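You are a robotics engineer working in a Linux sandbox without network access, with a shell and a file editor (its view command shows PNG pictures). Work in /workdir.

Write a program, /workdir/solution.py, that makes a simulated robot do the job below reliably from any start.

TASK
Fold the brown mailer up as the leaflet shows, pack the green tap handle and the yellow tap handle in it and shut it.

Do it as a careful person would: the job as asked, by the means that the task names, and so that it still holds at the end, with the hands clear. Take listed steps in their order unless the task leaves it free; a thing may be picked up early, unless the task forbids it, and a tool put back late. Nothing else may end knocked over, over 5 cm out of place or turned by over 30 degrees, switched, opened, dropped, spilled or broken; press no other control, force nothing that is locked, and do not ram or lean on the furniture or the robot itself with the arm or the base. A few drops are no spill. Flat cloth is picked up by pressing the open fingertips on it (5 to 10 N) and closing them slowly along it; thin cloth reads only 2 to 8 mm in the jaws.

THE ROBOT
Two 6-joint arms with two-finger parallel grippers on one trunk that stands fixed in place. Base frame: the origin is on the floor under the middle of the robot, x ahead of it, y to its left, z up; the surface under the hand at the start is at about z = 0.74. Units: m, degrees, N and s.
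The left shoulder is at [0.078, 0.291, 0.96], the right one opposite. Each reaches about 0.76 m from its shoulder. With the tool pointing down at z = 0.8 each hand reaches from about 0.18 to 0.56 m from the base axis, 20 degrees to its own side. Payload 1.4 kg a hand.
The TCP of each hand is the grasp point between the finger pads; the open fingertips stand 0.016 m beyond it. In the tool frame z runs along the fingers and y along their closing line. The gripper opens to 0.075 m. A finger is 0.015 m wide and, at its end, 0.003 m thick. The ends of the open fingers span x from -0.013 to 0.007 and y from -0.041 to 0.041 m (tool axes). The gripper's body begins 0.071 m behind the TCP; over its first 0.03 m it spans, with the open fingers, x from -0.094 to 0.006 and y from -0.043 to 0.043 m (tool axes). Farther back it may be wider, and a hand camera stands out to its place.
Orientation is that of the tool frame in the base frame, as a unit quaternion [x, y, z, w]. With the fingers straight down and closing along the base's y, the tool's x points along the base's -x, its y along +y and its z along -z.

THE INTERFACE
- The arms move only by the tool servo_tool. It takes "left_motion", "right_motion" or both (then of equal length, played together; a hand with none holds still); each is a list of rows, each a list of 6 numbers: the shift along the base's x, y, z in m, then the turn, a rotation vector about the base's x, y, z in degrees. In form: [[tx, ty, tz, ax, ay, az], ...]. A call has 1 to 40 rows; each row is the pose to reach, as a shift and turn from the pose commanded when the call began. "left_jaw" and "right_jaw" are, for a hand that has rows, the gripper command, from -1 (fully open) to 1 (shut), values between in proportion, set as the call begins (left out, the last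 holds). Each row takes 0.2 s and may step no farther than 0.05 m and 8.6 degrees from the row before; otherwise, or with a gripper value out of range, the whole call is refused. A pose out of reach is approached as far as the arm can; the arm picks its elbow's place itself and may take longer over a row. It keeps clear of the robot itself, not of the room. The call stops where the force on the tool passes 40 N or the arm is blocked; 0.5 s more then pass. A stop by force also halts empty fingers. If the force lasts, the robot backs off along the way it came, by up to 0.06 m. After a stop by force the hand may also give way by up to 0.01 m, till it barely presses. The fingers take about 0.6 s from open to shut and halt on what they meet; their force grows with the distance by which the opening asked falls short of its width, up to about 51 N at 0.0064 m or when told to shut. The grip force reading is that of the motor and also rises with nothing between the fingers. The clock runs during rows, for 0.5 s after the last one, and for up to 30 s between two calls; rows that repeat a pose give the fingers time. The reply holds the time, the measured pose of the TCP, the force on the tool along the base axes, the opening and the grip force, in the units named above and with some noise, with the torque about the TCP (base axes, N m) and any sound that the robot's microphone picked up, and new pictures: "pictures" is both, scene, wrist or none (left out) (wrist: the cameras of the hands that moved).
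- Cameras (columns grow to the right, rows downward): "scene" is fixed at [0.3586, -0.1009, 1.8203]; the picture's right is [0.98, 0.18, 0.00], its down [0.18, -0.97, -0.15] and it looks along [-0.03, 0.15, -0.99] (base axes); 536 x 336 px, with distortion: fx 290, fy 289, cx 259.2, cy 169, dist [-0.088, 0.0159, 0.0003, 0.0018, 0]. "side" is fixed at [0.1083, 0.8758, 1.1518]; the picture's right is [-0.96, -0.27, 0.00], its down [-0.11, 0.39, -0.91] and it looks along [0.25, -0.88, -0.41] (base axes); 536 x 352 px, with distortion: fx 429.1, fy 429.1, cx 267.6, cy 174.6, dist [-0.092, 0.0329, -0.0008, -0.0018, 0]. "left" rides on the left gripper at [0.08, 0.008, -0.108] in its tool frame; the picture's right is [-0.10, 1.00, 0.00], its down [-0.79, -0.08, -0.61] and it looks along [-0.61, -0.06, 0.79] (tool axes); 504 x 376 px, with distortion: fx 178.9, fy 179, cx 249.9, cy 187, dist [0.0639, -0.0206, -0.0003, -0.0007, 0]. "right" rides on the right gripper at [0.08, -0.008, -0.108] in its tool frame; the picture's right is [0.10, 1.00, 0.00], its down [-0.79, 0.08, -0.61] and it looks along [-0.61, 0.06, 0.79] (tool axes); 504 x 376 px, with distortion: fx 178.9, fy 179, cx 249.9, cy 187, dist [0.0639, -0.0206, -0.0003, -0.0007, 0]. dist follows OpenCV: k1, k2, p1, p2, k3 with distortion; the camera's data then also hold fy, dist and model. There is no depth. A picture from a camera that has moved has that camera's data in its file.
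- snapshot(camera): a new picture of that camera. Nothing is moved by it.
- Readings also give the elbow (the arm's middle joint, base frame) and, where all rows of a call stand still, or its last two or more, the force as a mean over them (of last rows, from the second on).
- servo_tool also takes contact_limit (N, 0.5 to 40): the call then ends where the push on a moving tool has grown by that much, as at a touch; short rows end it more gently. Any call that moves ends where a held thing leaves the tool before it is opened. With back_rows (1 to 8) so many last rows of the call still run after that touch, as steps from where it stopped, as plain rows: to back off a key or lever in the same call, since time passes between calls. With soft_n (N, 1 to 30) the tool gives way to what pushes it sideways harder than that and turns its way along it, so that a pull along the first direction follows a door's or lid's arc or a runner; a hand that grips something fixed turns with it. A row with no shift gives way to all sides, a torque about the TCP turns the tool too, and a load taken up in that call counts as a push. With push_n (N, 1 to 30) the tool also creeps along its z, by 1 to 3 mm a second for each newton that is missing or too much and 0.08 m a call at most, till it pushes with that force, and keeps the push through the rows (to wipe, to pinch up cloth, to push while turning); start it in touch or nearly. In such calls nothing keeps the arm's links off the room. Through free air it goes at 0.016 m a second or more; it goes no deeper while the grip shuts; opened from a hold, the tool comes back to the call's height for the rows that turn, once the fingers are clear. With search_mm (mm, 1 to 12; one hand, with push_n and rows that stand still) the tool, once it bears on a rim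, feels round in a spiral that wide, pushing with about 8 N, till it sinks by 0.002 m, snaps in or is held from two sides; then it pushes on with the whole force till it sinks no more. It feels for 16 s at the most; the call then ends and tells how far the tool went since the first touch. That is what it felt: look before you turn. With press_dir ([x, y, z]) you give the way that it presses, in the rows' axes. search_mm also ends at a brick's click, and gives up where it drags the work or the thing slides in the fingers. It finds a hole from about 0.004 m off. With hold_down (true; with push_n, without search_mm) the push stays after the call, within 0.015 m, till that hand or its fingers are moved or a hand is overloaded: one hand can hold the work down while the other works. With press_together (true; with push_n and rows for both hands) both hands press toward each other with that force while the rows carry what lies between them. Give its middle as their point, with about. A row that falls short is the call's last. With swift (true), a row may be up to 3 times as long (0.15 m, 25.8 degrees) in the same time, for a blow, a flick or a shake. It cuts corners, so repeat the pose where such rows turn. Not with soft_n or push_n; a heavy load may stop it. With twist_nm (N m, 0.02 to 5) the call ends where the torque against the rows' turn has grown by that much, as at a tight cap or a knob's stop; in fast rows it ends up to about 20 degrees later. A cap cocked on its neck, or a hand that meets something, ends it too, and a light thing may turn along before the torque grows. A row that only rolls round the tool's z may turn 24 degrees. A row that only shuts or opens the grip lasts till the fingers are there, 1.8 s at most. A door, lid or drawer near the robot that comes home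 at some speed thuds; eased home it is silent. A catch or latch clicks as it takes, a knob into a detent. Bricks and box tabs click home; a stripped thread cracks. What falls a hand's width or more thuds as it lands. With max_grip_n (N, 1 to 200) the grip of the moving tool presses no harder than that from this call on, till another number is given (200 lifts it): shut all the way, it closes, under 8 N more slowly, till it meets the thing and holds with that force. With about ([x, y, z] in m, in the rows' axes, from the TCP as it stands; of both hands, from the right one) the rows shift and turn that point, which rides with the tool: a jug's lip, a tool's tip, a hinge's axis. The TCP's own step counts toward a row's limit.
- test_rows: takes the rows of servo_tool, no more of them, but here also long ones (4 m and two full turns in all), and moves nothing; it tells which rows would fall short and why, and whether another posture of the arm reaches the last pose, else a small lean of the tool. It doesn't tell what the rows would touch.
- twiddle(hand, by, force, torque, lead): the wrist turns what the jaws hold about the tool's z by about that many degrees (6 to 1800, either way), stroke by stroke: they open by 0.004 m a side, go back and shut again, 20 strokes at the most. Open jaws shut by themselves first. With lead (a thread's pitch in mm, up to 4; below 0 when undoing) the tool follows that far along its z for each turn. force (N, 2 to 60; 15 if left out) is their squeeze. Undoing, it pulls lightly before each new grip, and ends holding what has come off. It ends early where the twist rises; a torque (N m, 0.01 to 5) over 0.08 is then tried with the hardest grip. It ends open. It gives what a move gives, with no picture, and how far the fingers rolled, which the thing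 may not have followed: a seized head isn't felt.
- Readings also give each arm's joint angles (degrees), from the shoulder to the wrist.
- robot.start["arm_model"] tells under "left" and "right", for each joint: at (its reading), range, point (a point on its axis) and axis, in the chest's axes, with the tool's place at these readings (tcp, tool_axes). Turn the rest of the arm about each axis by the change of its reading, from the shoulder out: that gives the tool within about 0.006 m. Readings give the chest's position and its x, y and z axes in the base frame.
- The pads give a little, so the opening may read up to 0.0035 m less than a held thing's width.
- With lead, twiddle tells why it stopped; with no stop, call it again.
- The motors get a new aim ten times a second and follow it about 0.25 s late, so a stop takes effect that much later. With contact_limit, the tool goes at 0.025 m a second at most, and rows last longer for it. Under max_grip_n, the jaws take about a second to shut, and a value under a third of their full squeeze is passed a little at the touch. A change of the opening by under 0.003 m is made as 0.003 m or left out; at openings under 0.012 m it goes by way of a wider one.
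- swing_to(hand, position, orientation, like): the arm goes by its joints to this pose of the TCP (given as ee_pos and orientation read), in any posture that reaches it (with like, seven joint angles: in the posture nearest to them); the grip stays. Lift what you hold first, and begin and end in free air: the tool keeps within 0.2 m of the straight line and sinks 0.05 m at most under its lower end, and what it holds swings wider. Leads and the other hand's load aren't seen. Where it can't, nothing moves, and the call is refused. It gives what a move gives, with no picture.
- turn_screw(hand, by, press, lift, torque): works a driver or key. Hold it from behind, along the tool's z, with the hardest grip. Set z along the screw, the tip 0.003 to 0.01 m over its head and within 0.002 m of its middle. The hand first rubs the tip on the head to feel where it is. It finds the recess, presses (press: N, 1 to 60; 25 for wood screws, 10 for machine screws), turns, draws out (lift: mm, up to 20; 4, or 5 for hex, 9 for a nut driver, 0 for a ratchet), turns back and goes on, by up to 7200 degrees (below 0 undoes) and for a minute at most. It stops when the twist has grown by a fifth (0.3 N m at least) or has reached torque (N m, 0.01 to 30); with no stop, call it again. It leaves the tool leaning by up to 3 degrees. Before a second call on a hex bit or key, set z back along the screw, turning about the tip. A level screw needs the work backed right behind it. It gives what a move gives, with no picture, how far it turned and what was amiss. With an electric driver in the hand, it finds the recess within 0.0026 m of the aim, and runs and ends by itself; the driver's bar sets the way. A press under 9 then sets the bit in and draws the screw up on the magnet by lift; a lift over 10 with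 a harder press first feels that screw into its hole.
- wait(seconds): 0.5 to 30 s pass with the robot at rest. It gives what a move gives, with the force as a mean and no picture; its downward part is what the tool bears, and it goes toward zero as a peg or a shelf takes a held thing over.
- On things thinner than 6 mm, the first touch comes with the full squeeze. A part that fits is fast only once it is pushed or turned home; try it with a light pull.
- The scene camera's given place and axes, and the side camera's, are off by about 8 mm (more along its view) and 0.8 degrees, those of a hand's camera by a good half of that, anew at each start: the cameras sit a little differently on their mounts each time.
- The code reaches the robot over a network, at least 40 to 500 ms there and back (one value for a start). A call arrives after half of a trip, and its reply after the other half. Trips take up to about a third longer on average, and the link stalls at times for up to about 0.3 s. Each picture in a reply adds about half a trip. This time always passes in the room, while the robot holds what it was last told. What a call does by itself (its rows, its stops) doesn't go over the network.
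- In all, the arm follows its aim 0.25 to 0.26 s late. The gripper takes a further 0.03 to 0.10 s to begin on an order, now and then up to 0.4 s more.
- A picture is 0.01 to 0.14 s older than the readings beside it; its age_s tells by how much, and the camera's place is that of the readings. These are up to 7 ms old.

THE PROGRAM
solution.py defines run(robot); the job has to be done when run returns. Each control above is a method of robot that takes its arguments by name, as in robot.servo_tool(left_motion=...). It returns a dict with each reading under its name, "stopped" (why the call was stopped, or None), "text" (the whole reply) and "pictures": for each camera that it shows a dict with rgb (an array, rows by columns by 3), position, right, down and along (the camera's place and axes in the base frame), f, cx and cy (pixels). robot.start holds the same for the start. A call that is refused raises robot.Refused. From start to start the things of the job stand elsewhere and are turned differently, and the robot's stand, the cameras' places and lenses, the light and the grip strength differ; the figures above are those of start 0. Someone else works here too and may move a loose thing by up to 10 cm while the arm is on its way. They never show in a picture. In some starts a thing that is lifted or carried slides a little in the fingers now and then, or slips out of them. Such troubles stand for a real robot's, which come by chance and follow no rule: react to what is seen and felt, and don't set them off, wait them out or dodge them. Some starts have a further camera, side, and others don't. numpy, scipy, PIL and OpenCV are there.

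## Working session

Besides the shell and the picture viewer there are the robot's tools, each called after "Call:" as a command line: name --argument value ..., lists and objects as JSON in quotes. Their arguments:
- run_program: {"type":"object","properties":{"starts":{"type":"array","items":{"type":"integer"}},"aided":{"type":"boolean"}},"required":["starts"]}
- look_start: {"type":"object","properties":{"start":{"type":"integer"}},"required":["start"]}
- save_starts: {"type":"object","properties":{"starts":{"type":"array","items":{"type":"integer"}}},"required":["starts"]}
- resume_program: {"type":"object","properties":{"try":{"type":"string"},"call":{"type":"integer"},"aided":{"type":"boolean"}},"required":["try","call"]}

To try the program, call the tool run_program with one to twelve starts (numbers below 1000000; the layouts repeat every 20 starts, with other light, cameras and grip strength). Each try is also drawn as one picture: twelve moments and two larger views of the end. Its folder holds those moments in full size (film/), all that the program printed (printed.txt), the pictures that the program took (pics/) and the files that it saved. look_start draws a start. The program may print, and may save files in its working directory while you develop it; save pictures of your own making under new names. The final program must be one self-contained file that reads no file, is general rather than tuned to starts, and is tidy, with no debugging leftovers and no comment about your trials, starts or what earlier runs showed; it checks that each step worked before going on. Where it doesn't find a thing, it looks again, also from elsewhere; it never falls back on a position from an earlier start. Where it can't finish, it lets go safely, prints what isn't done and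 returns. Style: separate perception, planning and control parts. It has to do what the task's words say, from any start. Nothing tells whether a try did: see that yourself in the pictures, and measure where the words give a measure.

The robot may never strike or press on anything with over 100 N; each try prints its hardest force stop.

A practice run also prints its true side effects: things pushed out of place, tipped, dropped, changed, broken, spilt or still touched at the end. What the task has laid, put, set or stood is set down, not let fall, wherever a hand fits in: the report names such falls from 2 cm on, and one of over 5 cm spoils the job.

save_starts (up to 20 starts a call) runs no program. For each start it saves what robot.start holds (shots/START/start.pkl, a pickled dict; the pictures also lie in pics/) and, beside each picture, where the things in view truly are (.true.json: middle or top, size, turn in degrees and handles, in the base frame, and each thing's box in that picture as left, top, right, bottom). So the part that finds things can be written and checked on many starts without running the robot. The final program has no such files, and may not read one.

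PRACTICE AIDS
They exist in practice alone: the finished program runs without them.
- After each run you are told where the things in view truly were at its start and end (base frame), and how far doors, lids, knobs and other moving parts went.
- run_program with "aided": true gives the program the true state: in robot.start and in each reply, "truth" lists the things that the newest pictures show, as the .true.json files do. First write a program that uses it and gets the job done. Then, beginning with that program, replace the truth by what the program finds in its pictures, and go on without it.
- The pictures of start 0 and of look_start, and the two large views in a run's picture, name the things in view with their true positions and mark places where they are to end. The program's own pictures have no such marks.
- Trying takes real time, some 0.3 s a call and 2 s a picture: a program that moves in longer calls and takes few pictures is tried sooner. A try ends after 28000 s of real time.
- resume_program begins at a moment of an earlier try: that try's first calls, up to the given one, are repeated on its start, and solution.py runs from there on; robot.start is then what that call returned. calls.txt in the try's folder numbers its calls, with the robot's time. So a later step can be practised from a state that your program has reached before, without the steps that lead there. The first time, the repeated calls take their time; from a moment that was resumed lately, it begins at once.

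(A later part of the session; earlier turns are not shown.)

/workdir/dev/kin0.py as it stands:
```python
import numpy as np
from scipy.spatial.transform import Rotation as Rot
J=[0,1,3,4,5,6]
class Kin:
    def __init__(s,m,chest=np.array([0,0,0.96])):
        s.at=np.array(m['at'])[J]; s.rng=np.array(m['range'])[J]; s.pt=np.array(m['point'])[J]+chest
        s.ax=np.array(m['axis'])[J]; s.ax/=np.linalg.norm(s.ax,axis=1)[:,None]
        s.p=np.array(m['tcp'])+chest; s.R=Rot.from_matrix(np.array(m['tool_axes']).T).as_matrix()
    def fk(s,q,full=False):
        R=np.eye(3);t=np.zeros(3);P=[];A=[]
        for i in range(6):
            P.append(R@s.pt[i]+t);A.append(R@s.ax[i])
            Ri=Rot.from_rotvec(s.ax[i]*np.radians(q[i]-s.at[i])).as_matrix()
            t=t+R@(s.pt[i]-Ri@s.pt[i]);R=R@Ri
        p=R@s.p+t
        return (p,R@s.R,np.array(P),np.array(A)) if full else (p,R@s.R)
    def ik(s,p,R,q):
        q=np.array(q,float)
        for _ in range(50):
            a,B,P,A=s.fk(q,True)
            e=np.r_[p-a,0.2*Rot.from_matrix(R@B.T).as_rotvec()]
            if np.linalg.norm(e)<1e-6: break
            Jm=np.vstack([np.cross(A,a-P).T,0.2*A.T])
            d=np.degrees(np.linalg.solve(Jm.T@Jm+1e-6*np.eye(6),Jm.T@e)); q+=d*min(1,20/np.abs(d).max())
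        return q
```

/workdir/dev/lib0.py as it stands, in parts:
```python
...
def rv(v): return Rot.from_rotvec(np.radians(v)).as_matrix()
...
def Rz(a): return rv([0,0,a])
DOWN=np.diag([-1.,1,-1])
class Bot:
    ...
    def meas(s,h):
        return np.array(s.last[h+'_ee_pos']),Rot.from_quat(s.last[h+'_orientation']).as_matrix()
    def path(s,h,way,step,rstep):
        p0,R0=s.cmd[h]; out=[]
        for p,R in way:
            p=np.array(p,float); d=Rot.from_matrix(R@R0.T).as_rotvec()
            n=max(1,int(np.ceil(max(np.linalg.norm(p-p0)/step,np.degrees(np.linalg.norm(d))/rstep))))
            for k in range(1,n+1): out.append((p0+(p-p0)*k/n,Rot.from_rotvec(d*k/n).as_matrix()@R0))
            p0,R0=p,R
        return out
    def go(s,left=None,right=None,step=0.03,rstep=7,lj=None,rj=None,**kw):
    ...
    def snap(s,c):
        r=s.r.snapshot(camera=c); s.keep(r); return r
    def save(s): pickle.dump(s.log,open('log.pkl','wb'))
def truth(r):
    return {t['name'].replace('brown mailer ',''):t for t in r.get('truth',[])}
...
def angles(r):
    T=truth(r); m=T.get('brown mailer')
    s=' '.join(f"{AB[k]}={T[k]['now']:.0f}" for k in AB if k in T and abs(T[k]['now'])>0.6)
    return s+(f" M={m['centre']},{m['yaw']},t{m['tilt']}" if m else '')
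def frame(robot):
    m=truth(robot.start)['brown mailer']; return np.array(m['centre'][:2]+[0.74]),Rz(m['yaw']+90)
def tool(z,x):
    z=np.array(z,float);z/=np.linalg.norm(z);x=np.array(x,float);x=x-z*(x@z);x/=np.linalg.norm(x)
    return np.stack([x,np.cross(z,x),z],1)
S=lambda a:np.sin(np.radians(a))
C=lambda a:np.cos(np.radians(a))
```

Call:
run_program --starts '[3]' --aided true

```text
start 3: the program ran to its end; ended at 89 s after 19 calls; force stops 0; side effects: handle box is still touched; picture: runs/010_start3/film.png
truly, at the start (base frame, m): brown mailer middle [0.368, 0.042, 0.741], turned -90.0 degrees; green tap handle middle [0.475, 0.423, 0.749], turned -91.0 degrees; brown mailer inside top [0.372, 0.042, 0.743], turned -90.0 degrees; yellow tap handle middle [0.566, -0.192, 0.749], turned -173.0 degrees; brown mailer left wall top middle [0.368, 0.21, 0.741], turned to -0.0 degrees (shut 90.0, open 0.0); brown mailer left outer wall middle [0.368, 0.176, 0.741], turned to -0.0 degrees (shut 90.0, open 0.0); brown mailer left inner wall middle [0.368, 0.243, 0.741], turned to -0.0 degrees (shut 90.0, open 0.0); brown mailer left front ear middle [0.287, 0.165, 0.741], turned to -0.0 degrees (shut 90.0, open 0.0); brown mailer left back ear middle [0.449, 0.165, 0.741], turned to 0.0 degrees (shut 90.0, open 0.0); brown mailer front wall middle [0.286, 0.042, 0.741], turned to 0.0 degrees (shut 90.0, open 0.0); brown mailer back wall middle [0.45, 0.042, 0.741], turned to -0.0 degrees (shut 90.0, open 0.0); brown mailer left lid wing middle [0.53, 0.157, 0.741], turned to 0.0 degrees (shut 90.0, open 0.0); brown mailer lid middle [0.531, 0.043, 0.741], turned to -0.0 degrees (shut 90.0, open 0.0); brown mailer right front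 ear middle [0.288, -0.08, 0.741], turned to -0.0 degrees (shut 90.0, open 0.0); brown mailer right outer wall middle [0.368, -0.092, 0.741], turned to -0.0 degrees (shut 90.0, open 0.0); brown mailer right inner wall middle [0.368, -0.158, 0.741], turned to -0.0 degrees (shut 90.0, open 0.0)
truly, at the end (base frame, m): brown mailer middle [0.388, 0.004, 0.741], turned -93.0 degrees; green tap handle middle [0.475, 0.423, 0.749], turned -91.0 degrees; brown mailer inside top [0.392, 0.004, 0.743], turned -93.0 degrees; yellow tap handle middle [0.566, -0.192, 0.749], turned -173.0 degrees; brown mailer left inner wall middle [0.399, 0.204, 0.742], turned to 0.7 degrees (shut 90.0, open 0.0); brown mailer left wall top middle [0.397, 0.171, 0.742], turned to 0.8 degrees (shut 90.0, open 0.0); brown mailer front wall middle [0.306, 0.009, 0.742], turned to 0.3 degrees (shut 90.0, open 0.0); brown mailer left outer wall middle [0.395, 0.138, 0.741], turned to 0.0 degrees (shut 90.0, open 0.0); brown mailer back wall middle [0.47, -0.001, 0.741], turned to 0.0 degrees (shut 90.0, open 0.0); brown mailer left front ear middle [0.314, 0.131, 0.742], turned to 0.0 degrees (shut 90.0, open 0.0); brown mailer right outer wall middle [0.38, -0.13, 0.742], turned to 0.1 degrees (shut 90.0, open 0.0); brown mailer right front ear middle [0.3, -0.114, 0.742], turned to 0.3 degrees (shut 90.0, open 0.0); brown mailer right back ear middle [0.461, -0.123, 0.742], turned to 0.3 degrees (shut 90.0, open 0.0); brown mailer left back ear middle [0.475, 0.122, 0.742], turned to 0.5 degrees (shut 90.0, open 0.0); brown mailer right wall top middle [0.378, -0.164, 0.742], turned to -0.0 degrees (shut 90.0, open 0.0); brown mailer lid middle [0.55, -0.005, 0.742], turned to -0.0 degrees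 (shut 90.0, open 0.0)
truly, parts that move: brown mailer left wall top turns from 90 (shut) to 0 (open) degrees: -0 at the start, -0 to 7.8 on the way, 0.8 at the end; brown mailer left outer wall turns from 90 (shut) to 0 (open) degrees: -0 at the start, -0 to 6.6 on the way, 0 at the end; brown mailer left inner wall turns from 90 (shut) to 0 (open) degrees: -0 at the start, -0 to 7.4 on the way, 0.7 at the end; brown mailer left front ear turns from 90 (shut) to 0 (open) degrees: -0 at the start, -0 to -0 on the way, 0 at the end; brown mailer left back ear turns from 90 (shut) to 0 (open) degrees: 0 at the start, 0 to 0.5 on the way, 0.5 at the end; brown mailer front wall turns from 90 (shut) to 0 (open) degrees: 0 at the start, 0 to 0.3 on the way, 0.3 at the end; brown mailer back wall turns from 90 (shut) to 0 (open) degrees: -0 at the start, -0 to 0.1 on the way, 0 at the end; brown mailer left lid wing turns from 90 (shut) to 0 (open) degrees: 0 at the start, 0 to 0 on the way, 0 at the end
0 l [-20. 229.  31.] [0.23, 4.76, -2.41] Lo=7 Lt=8 Li=7 M=[0.37, 0.048, 0.741],-90.0,t0
0 l [-18. 230.  11.] [-4.75, 4.51, 1.53] Lt=4 Li=4 M=[0.37, 0.047, 0.741],-90.0,t0
0 l [  6. 220.   3.] [-2.43, 17.8, 7.02]  M=[0.379, 0.037, 0.741],-94.0,t0
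45 l [ 13. 188.   6.] [2.21, 19.67, 0.87] Li=1 Ro=1 M=[0.385, 0.005, 0.741],-94.0,t0
rel l [ 12. 182.   5.] [-2.25, 8.75, 5.83] Li=1 Ro=1 M=[0.386, -0.002, 0.741],-94.0,t0
90 l [ -2. 109.  38.] [3.75, 2.86, -3.09] Lt=1 Li=1 M=[0.387, 0.001, 0.741],-93.0,t0
rel l [  0. 147.  21.] [-3.3, -3.15, 2.28] Lt=1 Li=1 M=[0.388, 0.002, 0.741],-93.0,t0
120 l [-0. 83. 35.] [3.58, 2.09, -2.46] Lt=1 Li=1 M=[0.388, 0.002, 0.741],-93.0,t0
rel l [ -0. 147.  21.] [-3.22, -3.34, 1.75] Lt=1 Li=1 M=[0.388, 0.002, 0.741],-93.0,t0
150 l [ 8. 63. 33.] [0.48, 1.67, 2.14] Lt=1 Li=1 M=[0.388, 0.003, 0.741],-93.0,t0
rel l [ -0. 147.  22.] [-3.23, -3.55, 2.35] Lt=1 Li=1 M=[0.388, 0.003, 0.741],-93.0,t0
Lt=1 Li=1 M=[0.388, 0.004, 0.741],-93.0,t0
Lt=1 Li=1 M=[0.388, 0.004, 0.741],-93.0,t0
```

```bash
cd /workdir; cat > dev/e2.py <<'E'
def run(robot):
    b=Bot(robot); c,M=frame(robot)
    def P(p,R,pt=(0,0,16)): return (c+M@np.array(p)/1000-M@R@np.array(pt)/1000,M@R)
    def rep(tag,h,pt=(0,0,16)):
        p,R=b.meas(h); r=b.last; T=truth(r)
        print(tag,h[0],np.round(M.T@(p+R@np.array(pt)/1000-c)*1000),r.get(h+'_mean force'),angles(r))
    D=tool([0,S(30),-C(30)],[-1,0,0]);pt=(0,-37.5,16)
    R=tool([S(20),0,-C(20)],[0,1,0]); 
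    if (R@pt)[2]>(R@(0,37.5,16))[2]: pt=(0,37.5,16)
    b.go(left=[P([-100,200,130],R,pt)],right=[P([0,-200,120],D)],rj=1)
    b.go(left=[P([-124,40,30],R,pt)],right=[P([10,-85,30],D)])
    b.go(right=[P([10,-85,-30],D)]*3,left=[P([-124,40,-10],R,pt)]*3);rep(0,'left',pt)
    b.go(left=[P([-124,40,-3],R,pt)]*2+[P([-88,40,-3],R,pt)]*4,step=0.01);rep(0,'left',pt)
    arc=lambda a,r:P([-51.5-r*C(a),40,r*S(a)],R,pt)
    b.go(left=[P([-88,40,20],R,pt)]*3,step=0.003,pictures='wrist');rep(0,'left',pt)
    for a,r in((40,46),(55,48),(70,48),(85,48)):
        b.go(left=[arc(a,r)]*3,step=0.003,pictures='wrist');rep(a,'left',pt)
    b.go(left=[P([-125,40,45],R,pt)]*3,step=0.01,pictures='wrist');rep('rel','left',pt)
    b.go(left=[P([-125,40,8],R,pt)]*3,step=0.01,pictures='wrist');rep('rel','left',pt)
    for u in(-70,-50,-30,-10):
        b.go(left=[P([-90,40,15],R,pt),P([-70,40,35],R,pt)]+[P([u,40,35],R,pt)]*3,step=0.01,pictures='wrist');rep(u,'left',pt)
        b.go(left=[P([-125,40,25],R,pt)]*3,step=0.01,pictures='wrist');rep('rel','left',pt)
    for k in range(2):
        robot.wait(seconds=10);print(angles(b.snap('left')))
    b.save()
E
cat dev/lib0.py dev/e2.py > solution.py
```

```text
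(no output)
```

Call:
run_program --starts '[3]' --aided true

```text
start 3: the program ran to its end; ended at 82 s after 23 calls; force stops 0; side effects: handle box is still touched; picture: runs/011_start3/film.png
truly, at the start (base frame, m): brown mailer middle [0.368, 0.042, 0.741], turned -90.0 degrees; green tap handle middle [0.475, 0.423, 0.749], turned -91.0 degrees; brown mailer inside top [0.372, 0.042, 0.743], turned -90.0 degrees; yellow tap handle middle [0.566, -0.192, 0.749], turned -173.0 degrees; brown mailer left wall top middle [0.368, 0.21, 0.741], turned to -0.0 degrees (shut 90.0, open 0.0); brown mailer left outer wall middle [0.368, 0.176, 0.741], turned to -0.0 degrees (shut 90.0, open 0.0); brown mailer left inner wall middle [0.368, 0.243, 0.741], turned to -0.0 degrees (shut 90.0, open 0.0); brown mailer left front ear middle [0.287, 0.165, 0.741], turned to -0.0 degrees (shut 90.0, open 0.0); brown mailer left back ear middle [0.449, 0.165, 0.741], turned to 0.0 degrees (shut 90.0, open 0.0); brown mailer front wall middle [0.286, 0.042, 0.741], turned to 0.0 degrees (shut 90.0, open 0.0); brown mailer back wall middle [0.45, 0.042, 0.741], turned to -0.0 degrees (shut 90.0, open 0.0); brown mailer left lid wing middle [0.53, 0.157, 0.741], turned to 0.0 degrees (shut 90.0, open 0.0); brown mailer lid middle [0.531, 0.043, 0.741], turned to -0.0 degrees (shut 90.0, open 0.0); brown mailer right front ear middle [0.288, -0.08, 0.741], turned to -0.0 degrees (shut 90.0, open 0.0); brown mailer right outer wall middle [0.368, -0.092, 0.741], turned to -0.0 degrees (shut 90.0, open 0.0); brown mailer right inner wall middle [0.368, -0.158, 0.741], turned to -0.0 degrees (shut 90.0, open 0.0)
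truly, at the end (base frame, m): brown mailer middle [0.371, 0.051, 0.741], turned -90.0 degrees; green tap handle middle [0.475, 0.423, 0.749], turned -91.0 degrees; brown mailer inside top [0.375, 0.051, 0.743], turned -90.0 degrees; yellow tap handle middle [0.566, -0.192, 0.749], turned -173.0 degrees; brown mailer right outer wall middle [0.371, -0.083, 0.742], turned to 0.0 degrees (shut 90.0, open 0.0); brown mailer front wall middle [0.289, 0.051, 0.742], turned to 0.1 degrees (shut 90.0, open 0.0); brown mailer right wall top middle [0.371, -0.117, 0.742], turned to -0.0 degrees (shut 90.0, open 0.0); brown mailer right back ear middle [0.451, -0.072, 0.742], turned to 0.0 degrees (shut 90.0, open 0.0); brown mailer right front ear middle [0.29, -0.072, 0.742], turned to 0.0 degrees (shut 90.0, open 0.0); brown mailer right inner wall middle [0.371, -0.15, 0.742], turned to -0.0 degrees (shut 90.0, open 0.0); brown mailer left front ear middle [0.291, 0.173, 0.742], turned to -0.0 degrees (shut 90.0, open 0.0); brown mailer back wall middle [0.453, 0.05, 0.741], turned to 0.0 degrees (shut 90.0, open 0.0); brown mailer left outer wall middle [0.371, 0.185, 0.742], turned to -0.0 degrees (shut 90.0, open 0.0); brown mailer right lid wing middle [0.533, -0.064, 0.742], turned to 0.0 degrees (shut 90.0, open 0.0); brown mailer left wall top middle [0.372, 0.218, 0.742], turned to -0.0 degrees (shut 90.0, open 0.0); brown mailer lid middle [0.534, 0.05, 0.742], turned to -0.0 degrees (shut 90.0, open 0.0)
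truly, parts that move: brown mailer left wall top turns from 90 (shut) to 0 (open) degrees: -0 at the start, -0 to -0 on the way, -0 at the end; brown mailer left outer wall turns from 90 (shut) to 0 (open) degrees: -0 at the start, -0 to -0 on the way, -0 at the end; brown mailer left inner wall turns from 90 (shut) to 0 (open) degrees: -0 at the start, -0 to -0 on the way, -0 at the end; brown mailer left front ear turns from 90 (shut) to 0 (open) degrees: -0 at the start, -0 to -0 on the way, -0 at the end; brown mailer left back ear turns from 90 (shut) to 0 (open) degrees: 0 at the start, 0 to 0 on the way, 0 at the end; brown mailer front wall turns from 90 (shut) to 0 (open) degrees: 0 at the start, 0 to 0.1 on the way, 0.1 at the end; brown mailer back wall turns from 90 (shut) to 0 (open) degrees: -0 at the start, -0 to -0 on the way, 0 at the end; brown mailer left lid wing turns from 90 (shut) to 0 (open) degrees: 0 at the start, 0 to 0 on the way, 0 at the end
0 l [-126.   40.   -0.] [-1.26, 0.15, 8.61]  M=[0.37, 0.048, 0.741],-90.0,t0
0 l [-123.   41.   -0.] [-10.7, 1.11, 7.88]  M=[0.37, 0.048, 0.741],-90.0,t0
0 l [-99.  46.   9.] [-0.35, 0.03, -2.29]  M=[0.37, 0.048, 0.741],-90.0,t0
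40 l [-96.  44.  19.] [-0.9, -0.32, -2.98]  M=[0.37, 0.048, 0.741],-90.0,t0
55 l [-88.  44.  28.] [-1.03, -0.54, -3.11]  M=[0.37, 0.049, 0.741],-90.0,t0
70 l [-76.  43.  35.] [-1.33, 0.0, -2.54]  M=[0.37, 0.049, 0.741],-90.0,t0
85 l [-62.  42.  42.] [-1.58, 0.75, -1.32]  M=[0.37, 0.049, 0.741],-90.0,t0
rel l [-124.   40.   41.] [2.61, -3.13, -1.8]  M=[0.37, 0.049, 0.741],-90.0,t0
rel l [-122.   36.   14.] [0.96, -0.12, 2.48]  M=[0.37, 0.049, 0.741],-90.0,t0
-70 l [-72.  41.  32.] [-2.22, 1.53, -0.96]  M=[0.37, 0.049, 0.741],-90.0,t0
rel l [-128.   42.   21.] [2.52, -2.95, -1.74]  M=[0.37, 0.049, 0.741],-90.0,t0
-50 l [-52.  39.  37.] [-3.58, 2.65, 0.76]  M=[0.371, 0.049, 0.741],-90.0,t0
rel l [-127.   42.   20.] [2.38, -3.17, -1.49]  M=[0.371, 0.049, 0.741],-90.0,t0
-30 l [-31.  39.  38.] [-3.35, 2.7, 0.86]  M=[0.371, 0.05, 0.741],-90.0,t0
rel l [-127.   42.   19.] [2.77, -3.35, -1.92]  M=[0.371, 0.05, 0.741],-90.0,t0
-10 l [-11.  39.  39.] [-3.8, 2.77, 0.72]  M=[0.371, 0.05, 0.741],-90.0,t0
rel l [-127.   44.   20.] [2.79, -2.71, -1.94]  M=[0.371, 0.05, 0.741],-90.0,t0
 M=[0.371, 0.05, 0.741],-90.0,t0
 M=[0.371, 0.051, 0.741],-90.0,t0
```

```bash
cd /workdir; python3 - <<'E'
import sys,pickle;sys.path.insert(0,'dev')
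from kin0 import *
np.set_printoptions(precision=2,suppress=True,linewidth=200)
for runs,st in((['003_start0','004_start0'],0),(['007_start3','008_start3','010_start3','011_start3'],3),(['009_start2'],2)):
  s=pickle.load(open(f'shots/{st}/start.pkl','rb'))
  for h in('left','right'):
    E=[];T=[]
    K=Kin(s['arm_model'][h])
    for run in runs:
        for r in pickle.load(open(f'runs/{run}/log.pkl','rb')):
            if not r['args'] or h+'_motion' not in r['args']: continue
            if 'reach' in r['text']: break
            q=np.array(r[h+'_joint angles'])[J]; qc=K.ik(*r['cmd'][h],q); p,R,P,A=K.fk(q,True)
            Jm=np.vstack([np.cross(A,p-P).T,A.T]); T.append(-Jm.T@np.r_[r[h+'_wrist_force'],r[h+'_moment']]);E.append(np.radians(qc-q))
    E=np.array(E);T=np.array(T)
    if len(E)<4: continue
    F=np.array([np.r_[np.polyfit(E[:,j],T[:,j],1),np.std(T[:,j]-np.polyval(np.polyfit(E[:,j],T[:,j],1),E[:,j]))] for j in range(6)])
    print(st,h,len(E),'kp',F[:,0],'off',F[:,1],'res',F[:,2])
E
```

```text
0 left 14 kp [ 10.38 -24.24  88.39 -96.17   0.8   -1.33] off [-0.05 -0.08  0.5   0.33 -0.01 -0.01] res [0.22 0.09 0.26 0.53 0.13 0.1 ]
3 left 77 kp [62.83 24.44 62.67 -0.53 11.14  8.36] off [-0.06  0.3   0.01  0.01 -0.04  0.03] res [0.41 0.72 0.47 0.56 0.24 0.09]
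3 right 13 kp [50.74 73.86 64.56  9.45 11.1   4.2 ] off [-0.15 -1.14 -0.32 -0.4   0.14 -0.04] res [0.32 0.6  0.37 0.51 0.13 0.04]
2 right 8 kp [ 16.04 -30.52  93.99 -67.21  -5.49   1.79] off [-0.06 -0.19  0.04 -0.42  0.09  0.02] res [0.26 0.37 1.04 0.93 0.07 0.19]
```

```bash
cd /workdir; python3 - <<'E'
import sys,pickle;sys.path.insert(0,'dev')
from kin0 import *
np.set_printoptions(precision=2,suppress=True,linewidth=200)
for runs,st in((['003_start0','004_start0'],0),(['007_start3','008_start3','010_start3','011_start3'],3),(['009_start2'],2)):
  s=pickle.load(open(f'shots/{st}/start.pkl','rb'))
  for h in('left','right'):
    D=[]
    K=Kin(s['arm_model'][h])
    for run in runs:
        for r in pickle.load(open(f'runs/{run}/log.pkl','rb')):
            if not r['args'] or h+'_motion' not in r['args']: continue
            if 'reach' in r['text']: break
            q=np.array(r[h+'_joint angles'])[J]; qc=K.ik(*r['cmd'][h],q); p,R,P,A=K.fk(q,True)
            Jm=np.vstack([np.cross(A,p-P).T,A.T]); D.append((Jm,np.radians(qc-q),np.array(r[h+'_wrist_force']),np.array(r[h+'_moment'])))
    if len(D)<4: continue
    for name,f in(('full',lambda Jm:np.linalg.inv(Jm.T)[:3]),('pinv',lambda Jm:np.linalg.pinv(Jm[:3].T))):
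        X=np.vstack([-f(Jm)*e for Jm,e,F,M in D]);y=np.concatenate([F for Jm,e,F,M in D])
        k=np.linalg.lstsq(X,y,rcond=None)[0];print(st,h,name,k,np.std(X@k-y))
    X=np.vstack([-np.linalg.inv(Jm.T)[3:]*e for Jm,e,F,M in D]);y=np.concatenate([M for Jm,e,F,M in D])
    k=np.linalg.lstsq(X,y,rcond=None)[0];print('  moment',k,np.std(X@k-y),np.std(y))
E
```

```text
0 left full [ 19.73  46.14  10.47  25.42 -23.25  -3.72] 0.5745862465135474
0 left pinv [ -16.04    6.81  129.21  -11.98  -13.49 -164.87] 0.687315798116949
  moment [ 8.39  2.6  -2.36  2.67  1.72  2.62] 0.032769668404566334 0.05182661220286644
3 left full [71.22 30.73 25.34 11.93 24.78 -6.69] 1.2499275493270936
3 left pinv [ 81.86  30.69  89.19  24.04   2.45 -54.9 ] 1.3087547610732824
  moment [ 5.28 -0.03  0.42  0.94  3.73  2.31] 0.07459857830871952 0.12209170656878508
3 right full [ 96.85  44.38  29.31  19.29   4.65 -16.82] 1.6592008924852948
3 right pinv [ 135.72   43.54   83.61   28.54   19.27 -228.43] 1.1494269705095248
  moment [-28.54  -0.96  -0.46   0.03   0.56   2.43] 0.025504267468602324 0.04709719690817592
2 right full [ -2.4   36.2   16.4    7.43 -48.82   4.54] 1.1371262418428443
2 right pinv [ 88.27  -0.6  131.72 -50.75  29.27 -55.62] 2.063379213557356
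  moment [-17.32  -0.12   0.06   2.56   1.82   2.03] 0.027312448961706072 0.05608618120555385
```

```bash
cd /workdir; cat > dev/e4.py <<'E'
def run(robot):
    t0=time.time()
    b=Bot(robot); c,M=frame(robot); rng=np.random.default_rng(1)
    K={h:Kin(robot.start['arm_model'][h]) for h in('left','right')}
    def P(p,R,pt=(0,0,16)): return (c+M@np.array(p)/1000-M@R@np.array(pt)/1000,M@R)
    def qm(h): return np.array(b.last[h+'_joint angles'])[J]
    for h,s in(('left',1),('right',-1)):
        k=K[h]; home=P([-30,s*330,130],DOWN)
        b.go(**{h:[home]})
    for h,s in(('left',1),('right',-1)):
        k=K[h]; home=b.cmd[h]
        n=0; last=None
        while n<22:
            R=rv(np.r_[rng.uniform(-35,35,2),0])@Rz(s*rng.uniform(-120,20))@DOWN
            p,R=P([rng.uniform(-70,130),s*rng.uniform(-40,170),rng.uniform(50,130)],R)
            cam=p+R@[0.08,0,-0.108]; heel=p+R@[-0.095,0,-0.05]
            if min(cam[2],heel[2])<0.79 or cam[0]<0.18: continue
            q0=qm(h); ok=True
            for pp,RR in b.path(h,[(p,R)],0.03,7):
                q0=k.ik(pp,RR,q0); ok&=bool(np.all(q0>k.rng[:,0]+4)and np.all(q0<k.rng[:,1]-4))
            if not ok: continue
            b.go(**{h:[(p,R)]*3},pictures='wrist'); n+=1
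        p,R=P([0,s*120,0],tool([0,-s*S(15),-C(15)],[-1,0,0]))
        b.go(**{h:[(p+[0,0,0.06],R)]},**{h[0]+'j':1})
        for d in([0,0,-15],[0,0,-30],[0,0,-45],[10,0,-45],[-10,0,-45],[0,0,-45],[0,12,-45],[0,-12,-45],[0,0,-45],[0,0,-30],[0,0,-15]):
            b.go(**{h:[(p+np.array(d)/1000,R)]*5},pictures='wrist' if d[2]==-45 and h=='left' else 'none')
        b.go(**{h:[(p+[0,0,0.06],R),home]},**{h[0]+'j':-1})
        if h=='left': b.snap('scene')
    b.save(); print('wall',time.time()-t0)
E
cat dev/lib0.py dev/kin0.py dev/e4.py > solution.py
```

```text
(no output)
```

Call:
run_program --starts '[4]' --aided true

```text
start 4: the program ran to its end; ended at 197 s after 73 calls; force stops 7, the hardest at 58 N; side effects: none; picture: runs/012_start4/film.png
truly, at the start (base frame, m): brown mailer middle [0.332, 0.04, 0.741], turned -73.0 degrees; green tap handle middle [0.463, 0.34, 0.749], turned 37.0 degrees; brown mailer inside top [0.336, 0.041, 0.743], turned -73.0 degrees; yellow tap handle middle [0.452, -0.186, 0.749], turned 13.0 degrees; brown mailer left inner wall middle [0.273, 0.232, 0.741], turned to -0.0 degrees (shut 90.0, open 0.0); brown mailer left wall top middle [0.283, 0.201, 0.741], turned to -0.0 degrees (shut 90.0, open 0.0); brown mailer right inner wall middle [0.391, -0.152, 0.741], turned to -0.0 degrees (shut 90.0, open 0.0); brown mailer left outer wall middle [0.292, 0.168, 0.741], turned to -0.0 degrees (shut 90.0, open 0.0); brown mailer right wall top middle [0.381, -0.12, 0.741], turned to -0.0 degrees (shut 90.0, open 0.0); brown mailer left back ear middle [0.373, 0.181, 0.741], turned to 0.0 degrees (shut 90.0, open 0.0); brown mailer left front ear middle [0.219, 0.134, 0.741], turned to -0.0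 degrees (shut 90.0, open 0.0); brown mailer right front ear middle [0.291, -0.101, 0.741], turned to -0.0 degrees (shut 90.0, open 0.0); brown mailer left lid wing middle [0.454, 0.197, 0.741], turned to 0.0 degrees (shut 90.0, open 0.0)
truly, at the end (base frame, m): brown mailer middle [0.335, 0.028, 0.742], turned -73.0 degrees; green tap handle middle [0.463, 0.34, 0.749], turned 37.0 degrees; brown mailer inside top [0.338, 0.029, 0.743], turned -73.0 degrees; yellow tap handle middle [0.458, -0.199, 0.749], turned 20.0 degrees; brown mailer left inner wall middle [0.277, 0.22, 0.742], turned to -0.1 degrees (shut 90.0, open 0.0); brown mailer right inner wall middle [0.392, -0.164, 0.742], turned to 0.0 degrees (shut 90.0, open 0.0); brown mailer left wall top middle [0.286, 0.189, 0.742], turned to 0.8 degrees (shut 90.0, open 0.0); brown mailer right wall top middle [0.383, -0.133, 0.742], turned to 0.3 degrees (shut 90.0, open 0.0); brown mailer left outer wall middle [0.296, 0.156, 0.742], turned to -0.1 degrees (shut 90.0, open 0.0); brown mailer right outer wall middle [0.373, -0.1, 0.742], turned to 0.1 degrees (shut 90.0, open 0.0); brown mailer left front ear middle [0.222, 0.122, 0.742], turned to 0.3 degrees (shut 90.0, open 0.0); brown mailer right front ear middle [0.293, -0.113, 0.742], turned to 0.1 degrees (shut 90.0, open 0.0); brown mailer left back ear middle [0.376, 0.168, 0.742], turned to 0.3 degrees (shut 90.0, open 0.0); brown mailer right back ear middle [0.447, -0.066, 0.742], turned to 0.1 degrees (shut 90.0, open 0.0); brown mailer left lid wing middle [0.457, 0.184, 0.742], turned to 0.2 degrees (shut 90.0, open 0.0); brown mailer right lid wing middle [0.523, -0.035, 0.742], turned to 0.0 degrees (shut 90.0, open 0.0)
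truly, parts that move: brown mailer left inner wall turns from 90 (shut) to 0 (open) degrees: -0 at the start, -0.1 to -0 on the way, -0.1 at the end; brown mailer left wall top turns from 90 (shut) to 0 (open) degrees: -0 at the start, -0 to 1.2 on the way, 0.8 at the end; brown mailer right inner wall turns from 90 (shut) to 0 (open) degrees: -0 at the start, -0 to -0 on the way, 0 at the end; brown mailer left outer wall turns from 90 (shut) to 0 (open) degrees: -0 at the start, -0.1 to 0.1 on the way, -0.1 at the end; brown mailer right wall top turns from 90 (shut) to 0 (open) degrees: -0 at the start, -0 to 0.3 on the way, 0.3 at the end; brown mailer left back ear turns from 90 (shut) to 0 (open) degrees: 0 at the start, 0 to 0.3 on the way, 0.3 at the end; brown mailer left front ear turns from 90 (shut) to 0 (open) degrees: -0 at the start, -0 to 0.4 on the way, 0.3 at the end; brown mailer right front ear turns from 90 (shut) to 0 (open) degrees: -0 at the start, -0 to 0.1 on the way, 0.1 at the end
REACH ["left hand out of reach, approached as far as the arm can: row 6 (row 6: the arm would meet the robot's body; short by 0.008 m and 1.0 degrees)"]
STOP stopped in row 3 (left hand): the force on the tool passed its limit at 47 N (the readings are from after the stop); the commanded pose is now the measured one
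STOP stopped in row 3 (left hand): the force on the tool passed its limit at 53 N (the readings are from after the stop); the commanded pose is now the measured one
STOP stopped in row 4 (left hand): the force on the tool passed its limit at 58 N (the readings are from after the stop); the commanded pose is now the measured one
STOP stopped in row 3 (left hand): the force on the tool passed its limit at 47 N (the readings are from after the stop); the commanded pose is now the measured one
STOP stopped in row 4 (left hand): the force on the tool passed its limit at 49 N (the readings are from after the stop); the commanded pose is now the measured one
STOP stopped in row 4 (left hand): the force on the tool passed its limit at 48 N (the readings are from after the stop); the commanded pose is now the measured one
STOP stopped in row 4 (left hand): the force on the tool passed its limit at 45 N (the readings are from after the stop); the commanded pose is now the measured one
REACH ["left hand out of reach, approached as far as the arm can: row 10 (row 10: the arm would meet the robot's body; short by 0.016 m and 1.0 degrees)"]
wall 88.82312178611755
```

```bash
cd /workdir; cat > dev/fit0.py <<'E'
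import sys,pickle,cv2;sys.path.insert(0,'/workdir/dev')
from kin0 import *
from scipy.optimize import least_squares
from scipy.ndimage import map_coordinates,gaussian_filter,gaussian_filter1d
np.set_printoptions(precision=2,suppress=True,linewidth=200)
half=[(-102.5,0),(-104,5.5),(-107.5,9.3),(-113,11),(-113,100),(-111.5,100),(-111,123),(-96,146),(-58,146),(-55,143),None,(-52.5,148),(-52.5,165),(-48.5,166),(-46,230),(-10,230),None,(10,230),(46,230),(48.5,166),(52.5,165),(52.5,148),None,(55,143),(58,146),(95,146),(109.5,124),(110.5,106),None,(118,107),(120,112),(127,122),(137,131),(147,138),(157,144),(187,144),(205,94),(212,94),None,(214,88.5),(248,88.5),(256,85),(263,78),(266.5,68),(266.5,0)]
P=[];N=[]
for s in(1,-1):
    for p,q in zip(half,half[1:]):
        if p is None or q is None: continue
        p=np.array([p[0],s*p[1],3.]);q=np.array([q[0],s*q[1],3.]);l=np.linalg.norm(q-p)
        if l<5: continue
        t=(q-p)/l;n=max(1,int(l/4))
        for k in range(n):P.append(p+(q-p)*(k+.5)/n);N.append([-t[1]*s,t[0]*s,0])
P=np.array(P)/1000;N=np.array(N)
def proj(c,Q):
    xy=Q[...,:2]/np.maximum(Q[...,2:],1e-3);r2=np.minimum((xy**2).sum(-1,keepdims=True),4);k1,k2,p1,p2,k3=c['dist'];X,Y=xy[...,:1],xy[...,1:]
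    d=xy*(1+k1*r2+k2*r2**2)+np.concatenate([2*p1*X*Y+p2*(r2+2*X*X),p1*(r2+2*Y*Y)+2*p2*X*Y],-1)
    return d*[c['f'],c['fy']]+[c['cx'],c['cy']]
def measure(c,R,t,w):
    im=c['rgb'].astype(np.float32);ch=im[...,0]-im[...,2];g=im.mean(-1)
    uv=proj(c,P@R.T+t);tn=proj(c,(P+np.cross(N,[0,0,1e-3]))@R.T+t)-uv;n=tn[:,::-1]*[1,-1];n/=np.linalg.norm(n,axis=1)[:,None]+1e-9
    n*=np.sign(((proj(c,(P+N*1e-3)@R.T+t)-uv)*n).sum(1))[:,None]
    o=np.arange(-w-4,w+4.01,0.5);X=uv[:,None]+n[:,None]*o[:,None]
    pr=map_coordinates(ch,[X[...,1],X[...,0]],order=1,cval=np.nan);pg=map_coordinates(g,[X[...,1],X[...,0]],order=1,cval=np.nan)
    d=-gaussian_filter1d(pr,2,axis=1,order=1)[:,7:-7];d=np.nan_to_num(d);k=d[:,1:-1].argmax(1)+1;i=np.arange(len(P))
    a,b,e=d[i,k-1],d[i,k],d[i,k+1];off=o[7:-7][k]+0.5*np.clip(0.5*(a-e)/(a-2*b+e-1e-9),-1,1)
    out=pg[i,np.minimum(k+7+7,len(o)-1)];ins=pg[i,np.maximum(k,0)]
    ok=(b>2)&np.isfinite(pr).all(1)&(out>0.55*ins)&((P@R.T+t)[:,2]>0.03)&(uv[:,1]<260)
    return P[ok],(uv+n*off[:,None])[ok],n[ok]
def pose(c,cm,M):
    Rc=np.stack([c['right'],c['down'],c['along']]);R0=Rc@M;t0=Rc@(cm-c['position']);x=np.zeros(6)
    def T(x):
        D=Rot.from_rotvec(x[:3]).as_matrix();return D@R0,D@(t0-[0,0,.15])+[0,0,.15]+x[3:]
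    for w in(20,14,8,4,2,2):
        p,tg,n=measure(c,*T(x),w)
        def f(x):
            R,t=T(x);return np.r_[((proj(c,p@R.T+t)-tg)*n).sum(1),x[:3]*5,x[3:]*30]
        r=least_squares(f,x,loss='cauchy',f_scale=w/6);x=r.x
    cov=np.linalg.inv(r.jac.T@r.jac)*0.1
    return x,T(x),(p,tg,n),np.median(np.abs(r.fun)),np.sqrt(np.diag(cov))
E
cat > dev/a1.py <<'E'
from fit0 import *
s=pickle.load(open('shots/4/start.pkl','rb'));L=pickle.load(open('runs/012_start4/log.pkl','rb'))
K=Kin(s['arm_model']['right'])
for r in L[-12:-1]:
    h='right';q=np.array(r[h+'_joint angles'])[J]; qc=K.ik(*r['cmd'][h],q); p,R,Pp,A=K.fk(q,True)
    Jm=np.vstack([np.cross(A,p-Pp).T,A.T]);print('e',qc-q,'tau',-Jm.T@np.r_[r[h+'_mean force'],r[h+'_moment']],'F',r[h+'_mean force'],r[h+'_moment'],'z',round(p[2]*1000,1))
D=[]
for r in L:
    for h in('left','right'):
        c=r.get('pictures',{}).get(h)
        if c is None or r[h+'_gripper_width']<0.05: continue
        m=[t for t in r['truth'] if t['name']=='brown mailer']
        if not m: continue
        cm=np.array(m[0]['centre'][:2]+[0.74]);M=Rot.from_euler('z',m[0]['yaw']+90,degrees=True).as_matrix()
        x,T,obs,e,sd=pose(c,cm,M)
        if len(D)%3==0: print(h[0],np.degrees(x[:3]),x[3:]*1000,round(e,2),len(obs[0]),'sd',np.degrees(sd[:3]),sd[3:]*1000)
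        D.append(dict(h=h,r={k:v for k,v in r.items() if k!='pictures'},c={k:v for k,v in c.items() if k!='rgb'},obs=obs,e=e,cm=cm,M=M,T=T,sd=sd))
pickle.dump(D,open('dev/cal4.pkl','wb'))
E
python3 dev/a1.py
```

```text
e [ 0.19  2.58 -0.33 -3.17  0.28  0.77] tau [ 0.23  1.54  0.61 -0.28  0.08  0.03] F [0.13, -0.86, 4.7] [-0.05, 0.03, 0.06] z 757.3
e [ 0.29  4.65 -0.24 -5.34  0.68  0.67] tau [ 0.55  3.72  0.65 -1.32  0.3   0.01] F [-2.25, -3.58, 12.8] [-0.04, 0.0, 0.05] z 757.1
e [ 0.89  6.52 -0.13 -7.61  1.88  0.67] tau [ 1.32  6.24  0.83 -2.37  0.47  0.05] F [-4.13, -7.48, 21.79] [0.03, -0.06, 0.05] z 756.4
e [ 0.65  6.25 -0.53 -8.68  2.65  0.01] tau [ 0.91  6.17  0.56 -2.57  0.58  0.02] F [-5.4, -6.92, 21.63] [0.03, -0.22, 0.02] z 756.3
e [ 1.86  5.64  1.66 -8.    2.71  1.06] tau [ 2.77  8.05  3.84 -0.72  0.26  0.07] F [3.79, -6.67, 22.96] [0.1, 0.09, 0.08] z 756.0
e [ 1.29  6.32 -0.23 -7.41  2.68  0.37] tau [ 1.56  6.57  1.05 -2.32  0.49  0.05] F [-3.7, -7.9, 22.54] [0.06, -0.08, 0.04] z 755.6
e [ 1.85  6.35 -0.32 -8.03  2.36  0.77] tau [ 2.17  6.27  0.79 -2.38  0.22  0.14] F [-3.31, -9.64, 21.63] [0.12, -0.1, 0.02] z 756.1
e [ 0.2   5.25  1.43 -7.11  4.71 -1.48] tau [ 1.08  7.34  3.47 -0.7   0.9  -0.21] F [1.69, -2.34, 20.86] [-0.03, 0.08, 0.01] z 755.6
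e [ 1.59  5.92 -0.13 -6.61  4.78 -0.03] tau [ 1.69  6.47  1.82 -1.55  0.65  0.04] F [-1.27, -6.67, 20.51] [0.19, -0.02, 0.06] z 755.2
e [ 1.39  3.85 -0.04 -4.54  4.18 -0.13] tau [ 1.62  5.16  1.89 -0.86  0.34  0.05] F [0.44, -5.08, 15.44] [0.14, -0.05, 0.03] z 755.9
e [ 0.89  1.88 -0.03 -2.37  3.18 -0.13] tau [ 1.    2.96  1.14 -0.43  0.18  0.04] F [0.44, -2.98, 8.69] [0.13, -0.03, 0.01] z 756.4
l [ 0.89 -3.09 -0.47] [ 4.99 -0.52 -1.31] 0.16 145 sd [0.23 0.18 0.05] [0.71 0.62 0.37]
l [ 3.67 -0.82  3.84] [6.54 0.88 7.17] 0.17 200 sd [0.06 0.13 0.05] [0.55 0.22 0.25]
l [ 3.49 -2.57  2.06] [ 5.49 -5.79  7.27] 0.17 193 sd [0.1  0.07 0.04] [0.23 0.38 0.44]
l [ 0.78 -3.02 -0.77] [6.02 2.02 3.31] 0.15 265 sd [0.04 0.03 0.03] [0.1  0.12 0.15]
l [ 2.9  -1.29  1.08] [ 7.75  3.15 -2.96] 0.24 198 sd [0.17 0.09 0.04] [0.36 0.25 0.3 ]
l [ 1.03 -4.06 -0.47] [ 3.43  1.12 -1.35] 0.24 222 sd [0.05 0.03 0.04] [0.15 0.11 0.07]
l [ 2.08 -1.61 -0.31] [-0.24  4.58 -3.01] 0.13 194 sd [0.13 0.05 0.09] [0.28 0.24 0.21]
l [-1.07 -2.97 -0.69] [ 0.93 -2.95 -1.47] 0.15 173 sd [0.08 0.12 0.05] [0.5  0.26 0.17]
r [ 2.32  1.57 -1.49] [-5.86 -9.23 -3.74] 0.2 221 sd [0.1  0.07 0.06] [0.31 0.38 0.14]
r [0.67 1.39 2.5 ] [ 1.87 -8.49 -3.3 ] 0.22 185 sd [0.11 0.17 0.07] [0.66 0.42 0.47]
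r [ 2.98 -1.7   0.66] [-7.59 -1.93  0.81] 0.18 237 sd [0.05 0.04 0.03] [0.14 0.12 0.1 ]
r [ 3.11 -1.41 -0.42] [-6.16 -5.73  4.86] 0.18 191 sd [0.06 0.13 0.06] [0.53 0.12 0.14]
r [1.8  1.62 2.02] [-0.48 -8.83 -0.67] 0.18 296 sd [0.05 0.03 0.04] [0.14 0.26 0.19]
r [ 1.74 -1.   -2.73] [-5.27 -2.75  6.09] 0.14 119 sd [0.14 0.12 0.05] [0.3  0.26 0.38]
r [ 2.38  2.39 -0.08] [ -3.91 -10.59  -6.26] 0.3 203 sd [0.06 0.05 0.06] [0.24 0.18 0.11]
```

```bash
cd /workdir; cat > dev/a2.py <<'E'
from fit0 import *
s=pickle.load(open('shots/4/start.pkl','rb'));D=pickle.load(open('dev/cal4.pkl','rb'))
def rot(v): return Rot.from_rotvec(v).as_matrix()
for h in('left','right'):
    K=Kin(s['arm_model'][h]);S=[d for d in D if d['h']==h and d['e']<0.35 and len(d['obs'][0])>100]
    for d in S:
        r=d['r'];p=np.array(r[h+'_ee_pos']);R=Rot.from_quat(r[h+'_orientation']).as_matrix();c=d['c']
        Rc=np.stack([c['right'],c['down'],c['along']]).T
        d['mR']=R.T@Rc;d['mt']=R.T@(c['position']-p)
        d['q']=K.ik(p,R,np.array(r[h+'_joint angles'])[J]);_,_,Pp,A=K.fk(d['q'],True)
        g=np.array([0,0,-9.81]);coms=[(Pp[1]+Pp[2])/2,(Pp[2]+Pp[3])/2,Pp[3],Pp[4],p+R@[-0.04,0,-0.08]];ms=[1.2,0.8,0.4,0.35,0.7];first=[1,2,3,4,5]
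        d['tg']=np.array([sum(A[j]@np.cross(x-Pp[j],m*g) for x,m,f in zip(coms,ms,first) if f>=j) for j in range(6)])
        d['dir']=np.clip((K.ik(*r['cmd'][h],d['q'])-d['q'])/0.5,-1,1)
    mR=Rot.from_matrix([d['mR'] for d in S]).mean().as_matrix();mt=np.mean([d['mt'] for d in S],0)
    def model(x,d,use):
        dq=x[:6]+use[0]*x[6:12]*d['tg']+use[1]*x[12:18]*np.tanh(d['tg']/0.05)+use[2]*x[18:24]*d['dir']
        p,R=K.fk(d['q']+dq);Rc=R@mR@rot(np.radians(x[24:27]));pc=p+R@(mt+x[27:30]/1000)
        M=rot([0,0,np.radians(x[32])])@d['M'];cm=d['cm']+np.r_[x[30:32],0]/1000
        return Rc.T@M,Rc.T@(cm-pc)
    sig=np.r_[[3]*6,[1]*6,[2]*6,[1]*6,[.4]*3,[3]*3,[.5]*3]
    def errs(x,use):
        o=[]
        for d in S:
            R,t=model(x,d,use);R0,t0=d['T'];tip=mR.T@(np.array([0,0,.016])-mt)
            o.append(np.r_[np.degrees(Rot.from_matrix(R@R0.T).as_rotvec()),1000*(R.T@(tip-t)-R0.T@(tip-t0))])
        return np.array(o)
    for use in([0,0,0],[1,0,0],[1,1,0],[1,0,1],[1,1,1]):
        r=least_squares(lambda x:np.r_[(errs(x,use)/[.2,.2,.2,.6,.6,.6]).ravel(),x/sig],np.zeros(33),loss='soft_l1');x=r.x
        print(h,len(S),use,'rms',np.sqrt((errs(x,use)**2).mean(0)))
        if use in([1,0,0],[1,1,1]): print('  off',x[:6],'sag',x[6:12],'bl',x[12:18],'dir',x[18:24],'mount',x[24:30])
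    print('raw',np.sqrt((errs(0*x,use)**2).mean(0)))
E
python3 dev/a2.py
```

```text
left 21 [0, 0, 0] rms [0.3  0.39 0.24 1.61 1.38 0.97]
left 21 [1, 0, 0] rms [0.35 0.38 0.2  1.49 1.29 0.91]
  off [ 0.82 -1.36  0.76 -3.64  1.67  3.21] sag [-0.    0.06  0.06  0.47  0.57  0.14] bl [ 0.  0.  0.  0. -0.  0.] dir [-0.  0. -0. -0. -0. -0.] mount [ 0.2  -0.22 -0.14  3.55 -1.29 -2.75]
left 21 [1, 1, 0] rms [0.35 0.38 0.17 1.46 1.31 0.88]
left 21 [1, 0, 1] rms [0.34 0.38 0.19 1.36 1.21 0.91]
left 21 [1, 1, 1] rms [0.35 0.38 0.17 1.37 1.24 0.88]
  off [ 1.34 -0.92  0.41 -3.53  1.7   3.22] sag [0.   0.05 0.08 0.12 0.3  0.01] bl [ 0.   -0.4   0.18  0.19 -0.05  0.61] dir [-0.54  0.05 -0.03 -0.05 -0.14 -0.04] mount [ 0.18 -0.22 -0.14  3.75 -1.3  -2.42]
raw [2.69 2.86 1.75 7.54 4.6  4.13]
right 22 [0, 0, 0] rms [0.39 0.32 0.26 1.24 1.23 1.32]
right 22 [1, 0, 0] rms [0.37 0.33 0.26 1.04 1.19 1.15]
  off [ 0.96 -1.36  0.66 -3.07 -0.89 -0.51] sag [-0.    0.08  0.06  0.36  0.77  0.12] bl [-0.  0.  0.  0.  0. -0.] dir [-0.  0. -0.  0. -0.  0.] mount [-0.4   0.02 -0.05 -0.9   1.24 -1.91]
right 22 [1, 1, 0] rms [0.37 0.34 0.25 1.11 1.18 1.12]
right 22 [1, 0, 1] rms [0.35 0.32 0.25 1.11 0.84 1.15]
right 22 [1, 1, 1] rms [0.35 0.32 0.25 1.13 0.86 1.14]
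  off [ 0.84 -1.18  0.66 -3.13 -0.84 -0.4 ] sag [-0.    0.08  0.05  0.22  0.44  0.  ] bl [-0.   -0.5   0.29  0.09  0.01  0.24] dir [-0.17  0.03 -0.05 -0.08 -0.11 -0.09] mount [-0.41  0.03 -0.03 -1.23  1.11 -1.41]
raw [2.42 1.33 1.5  3.78 8.05 5.32]
```

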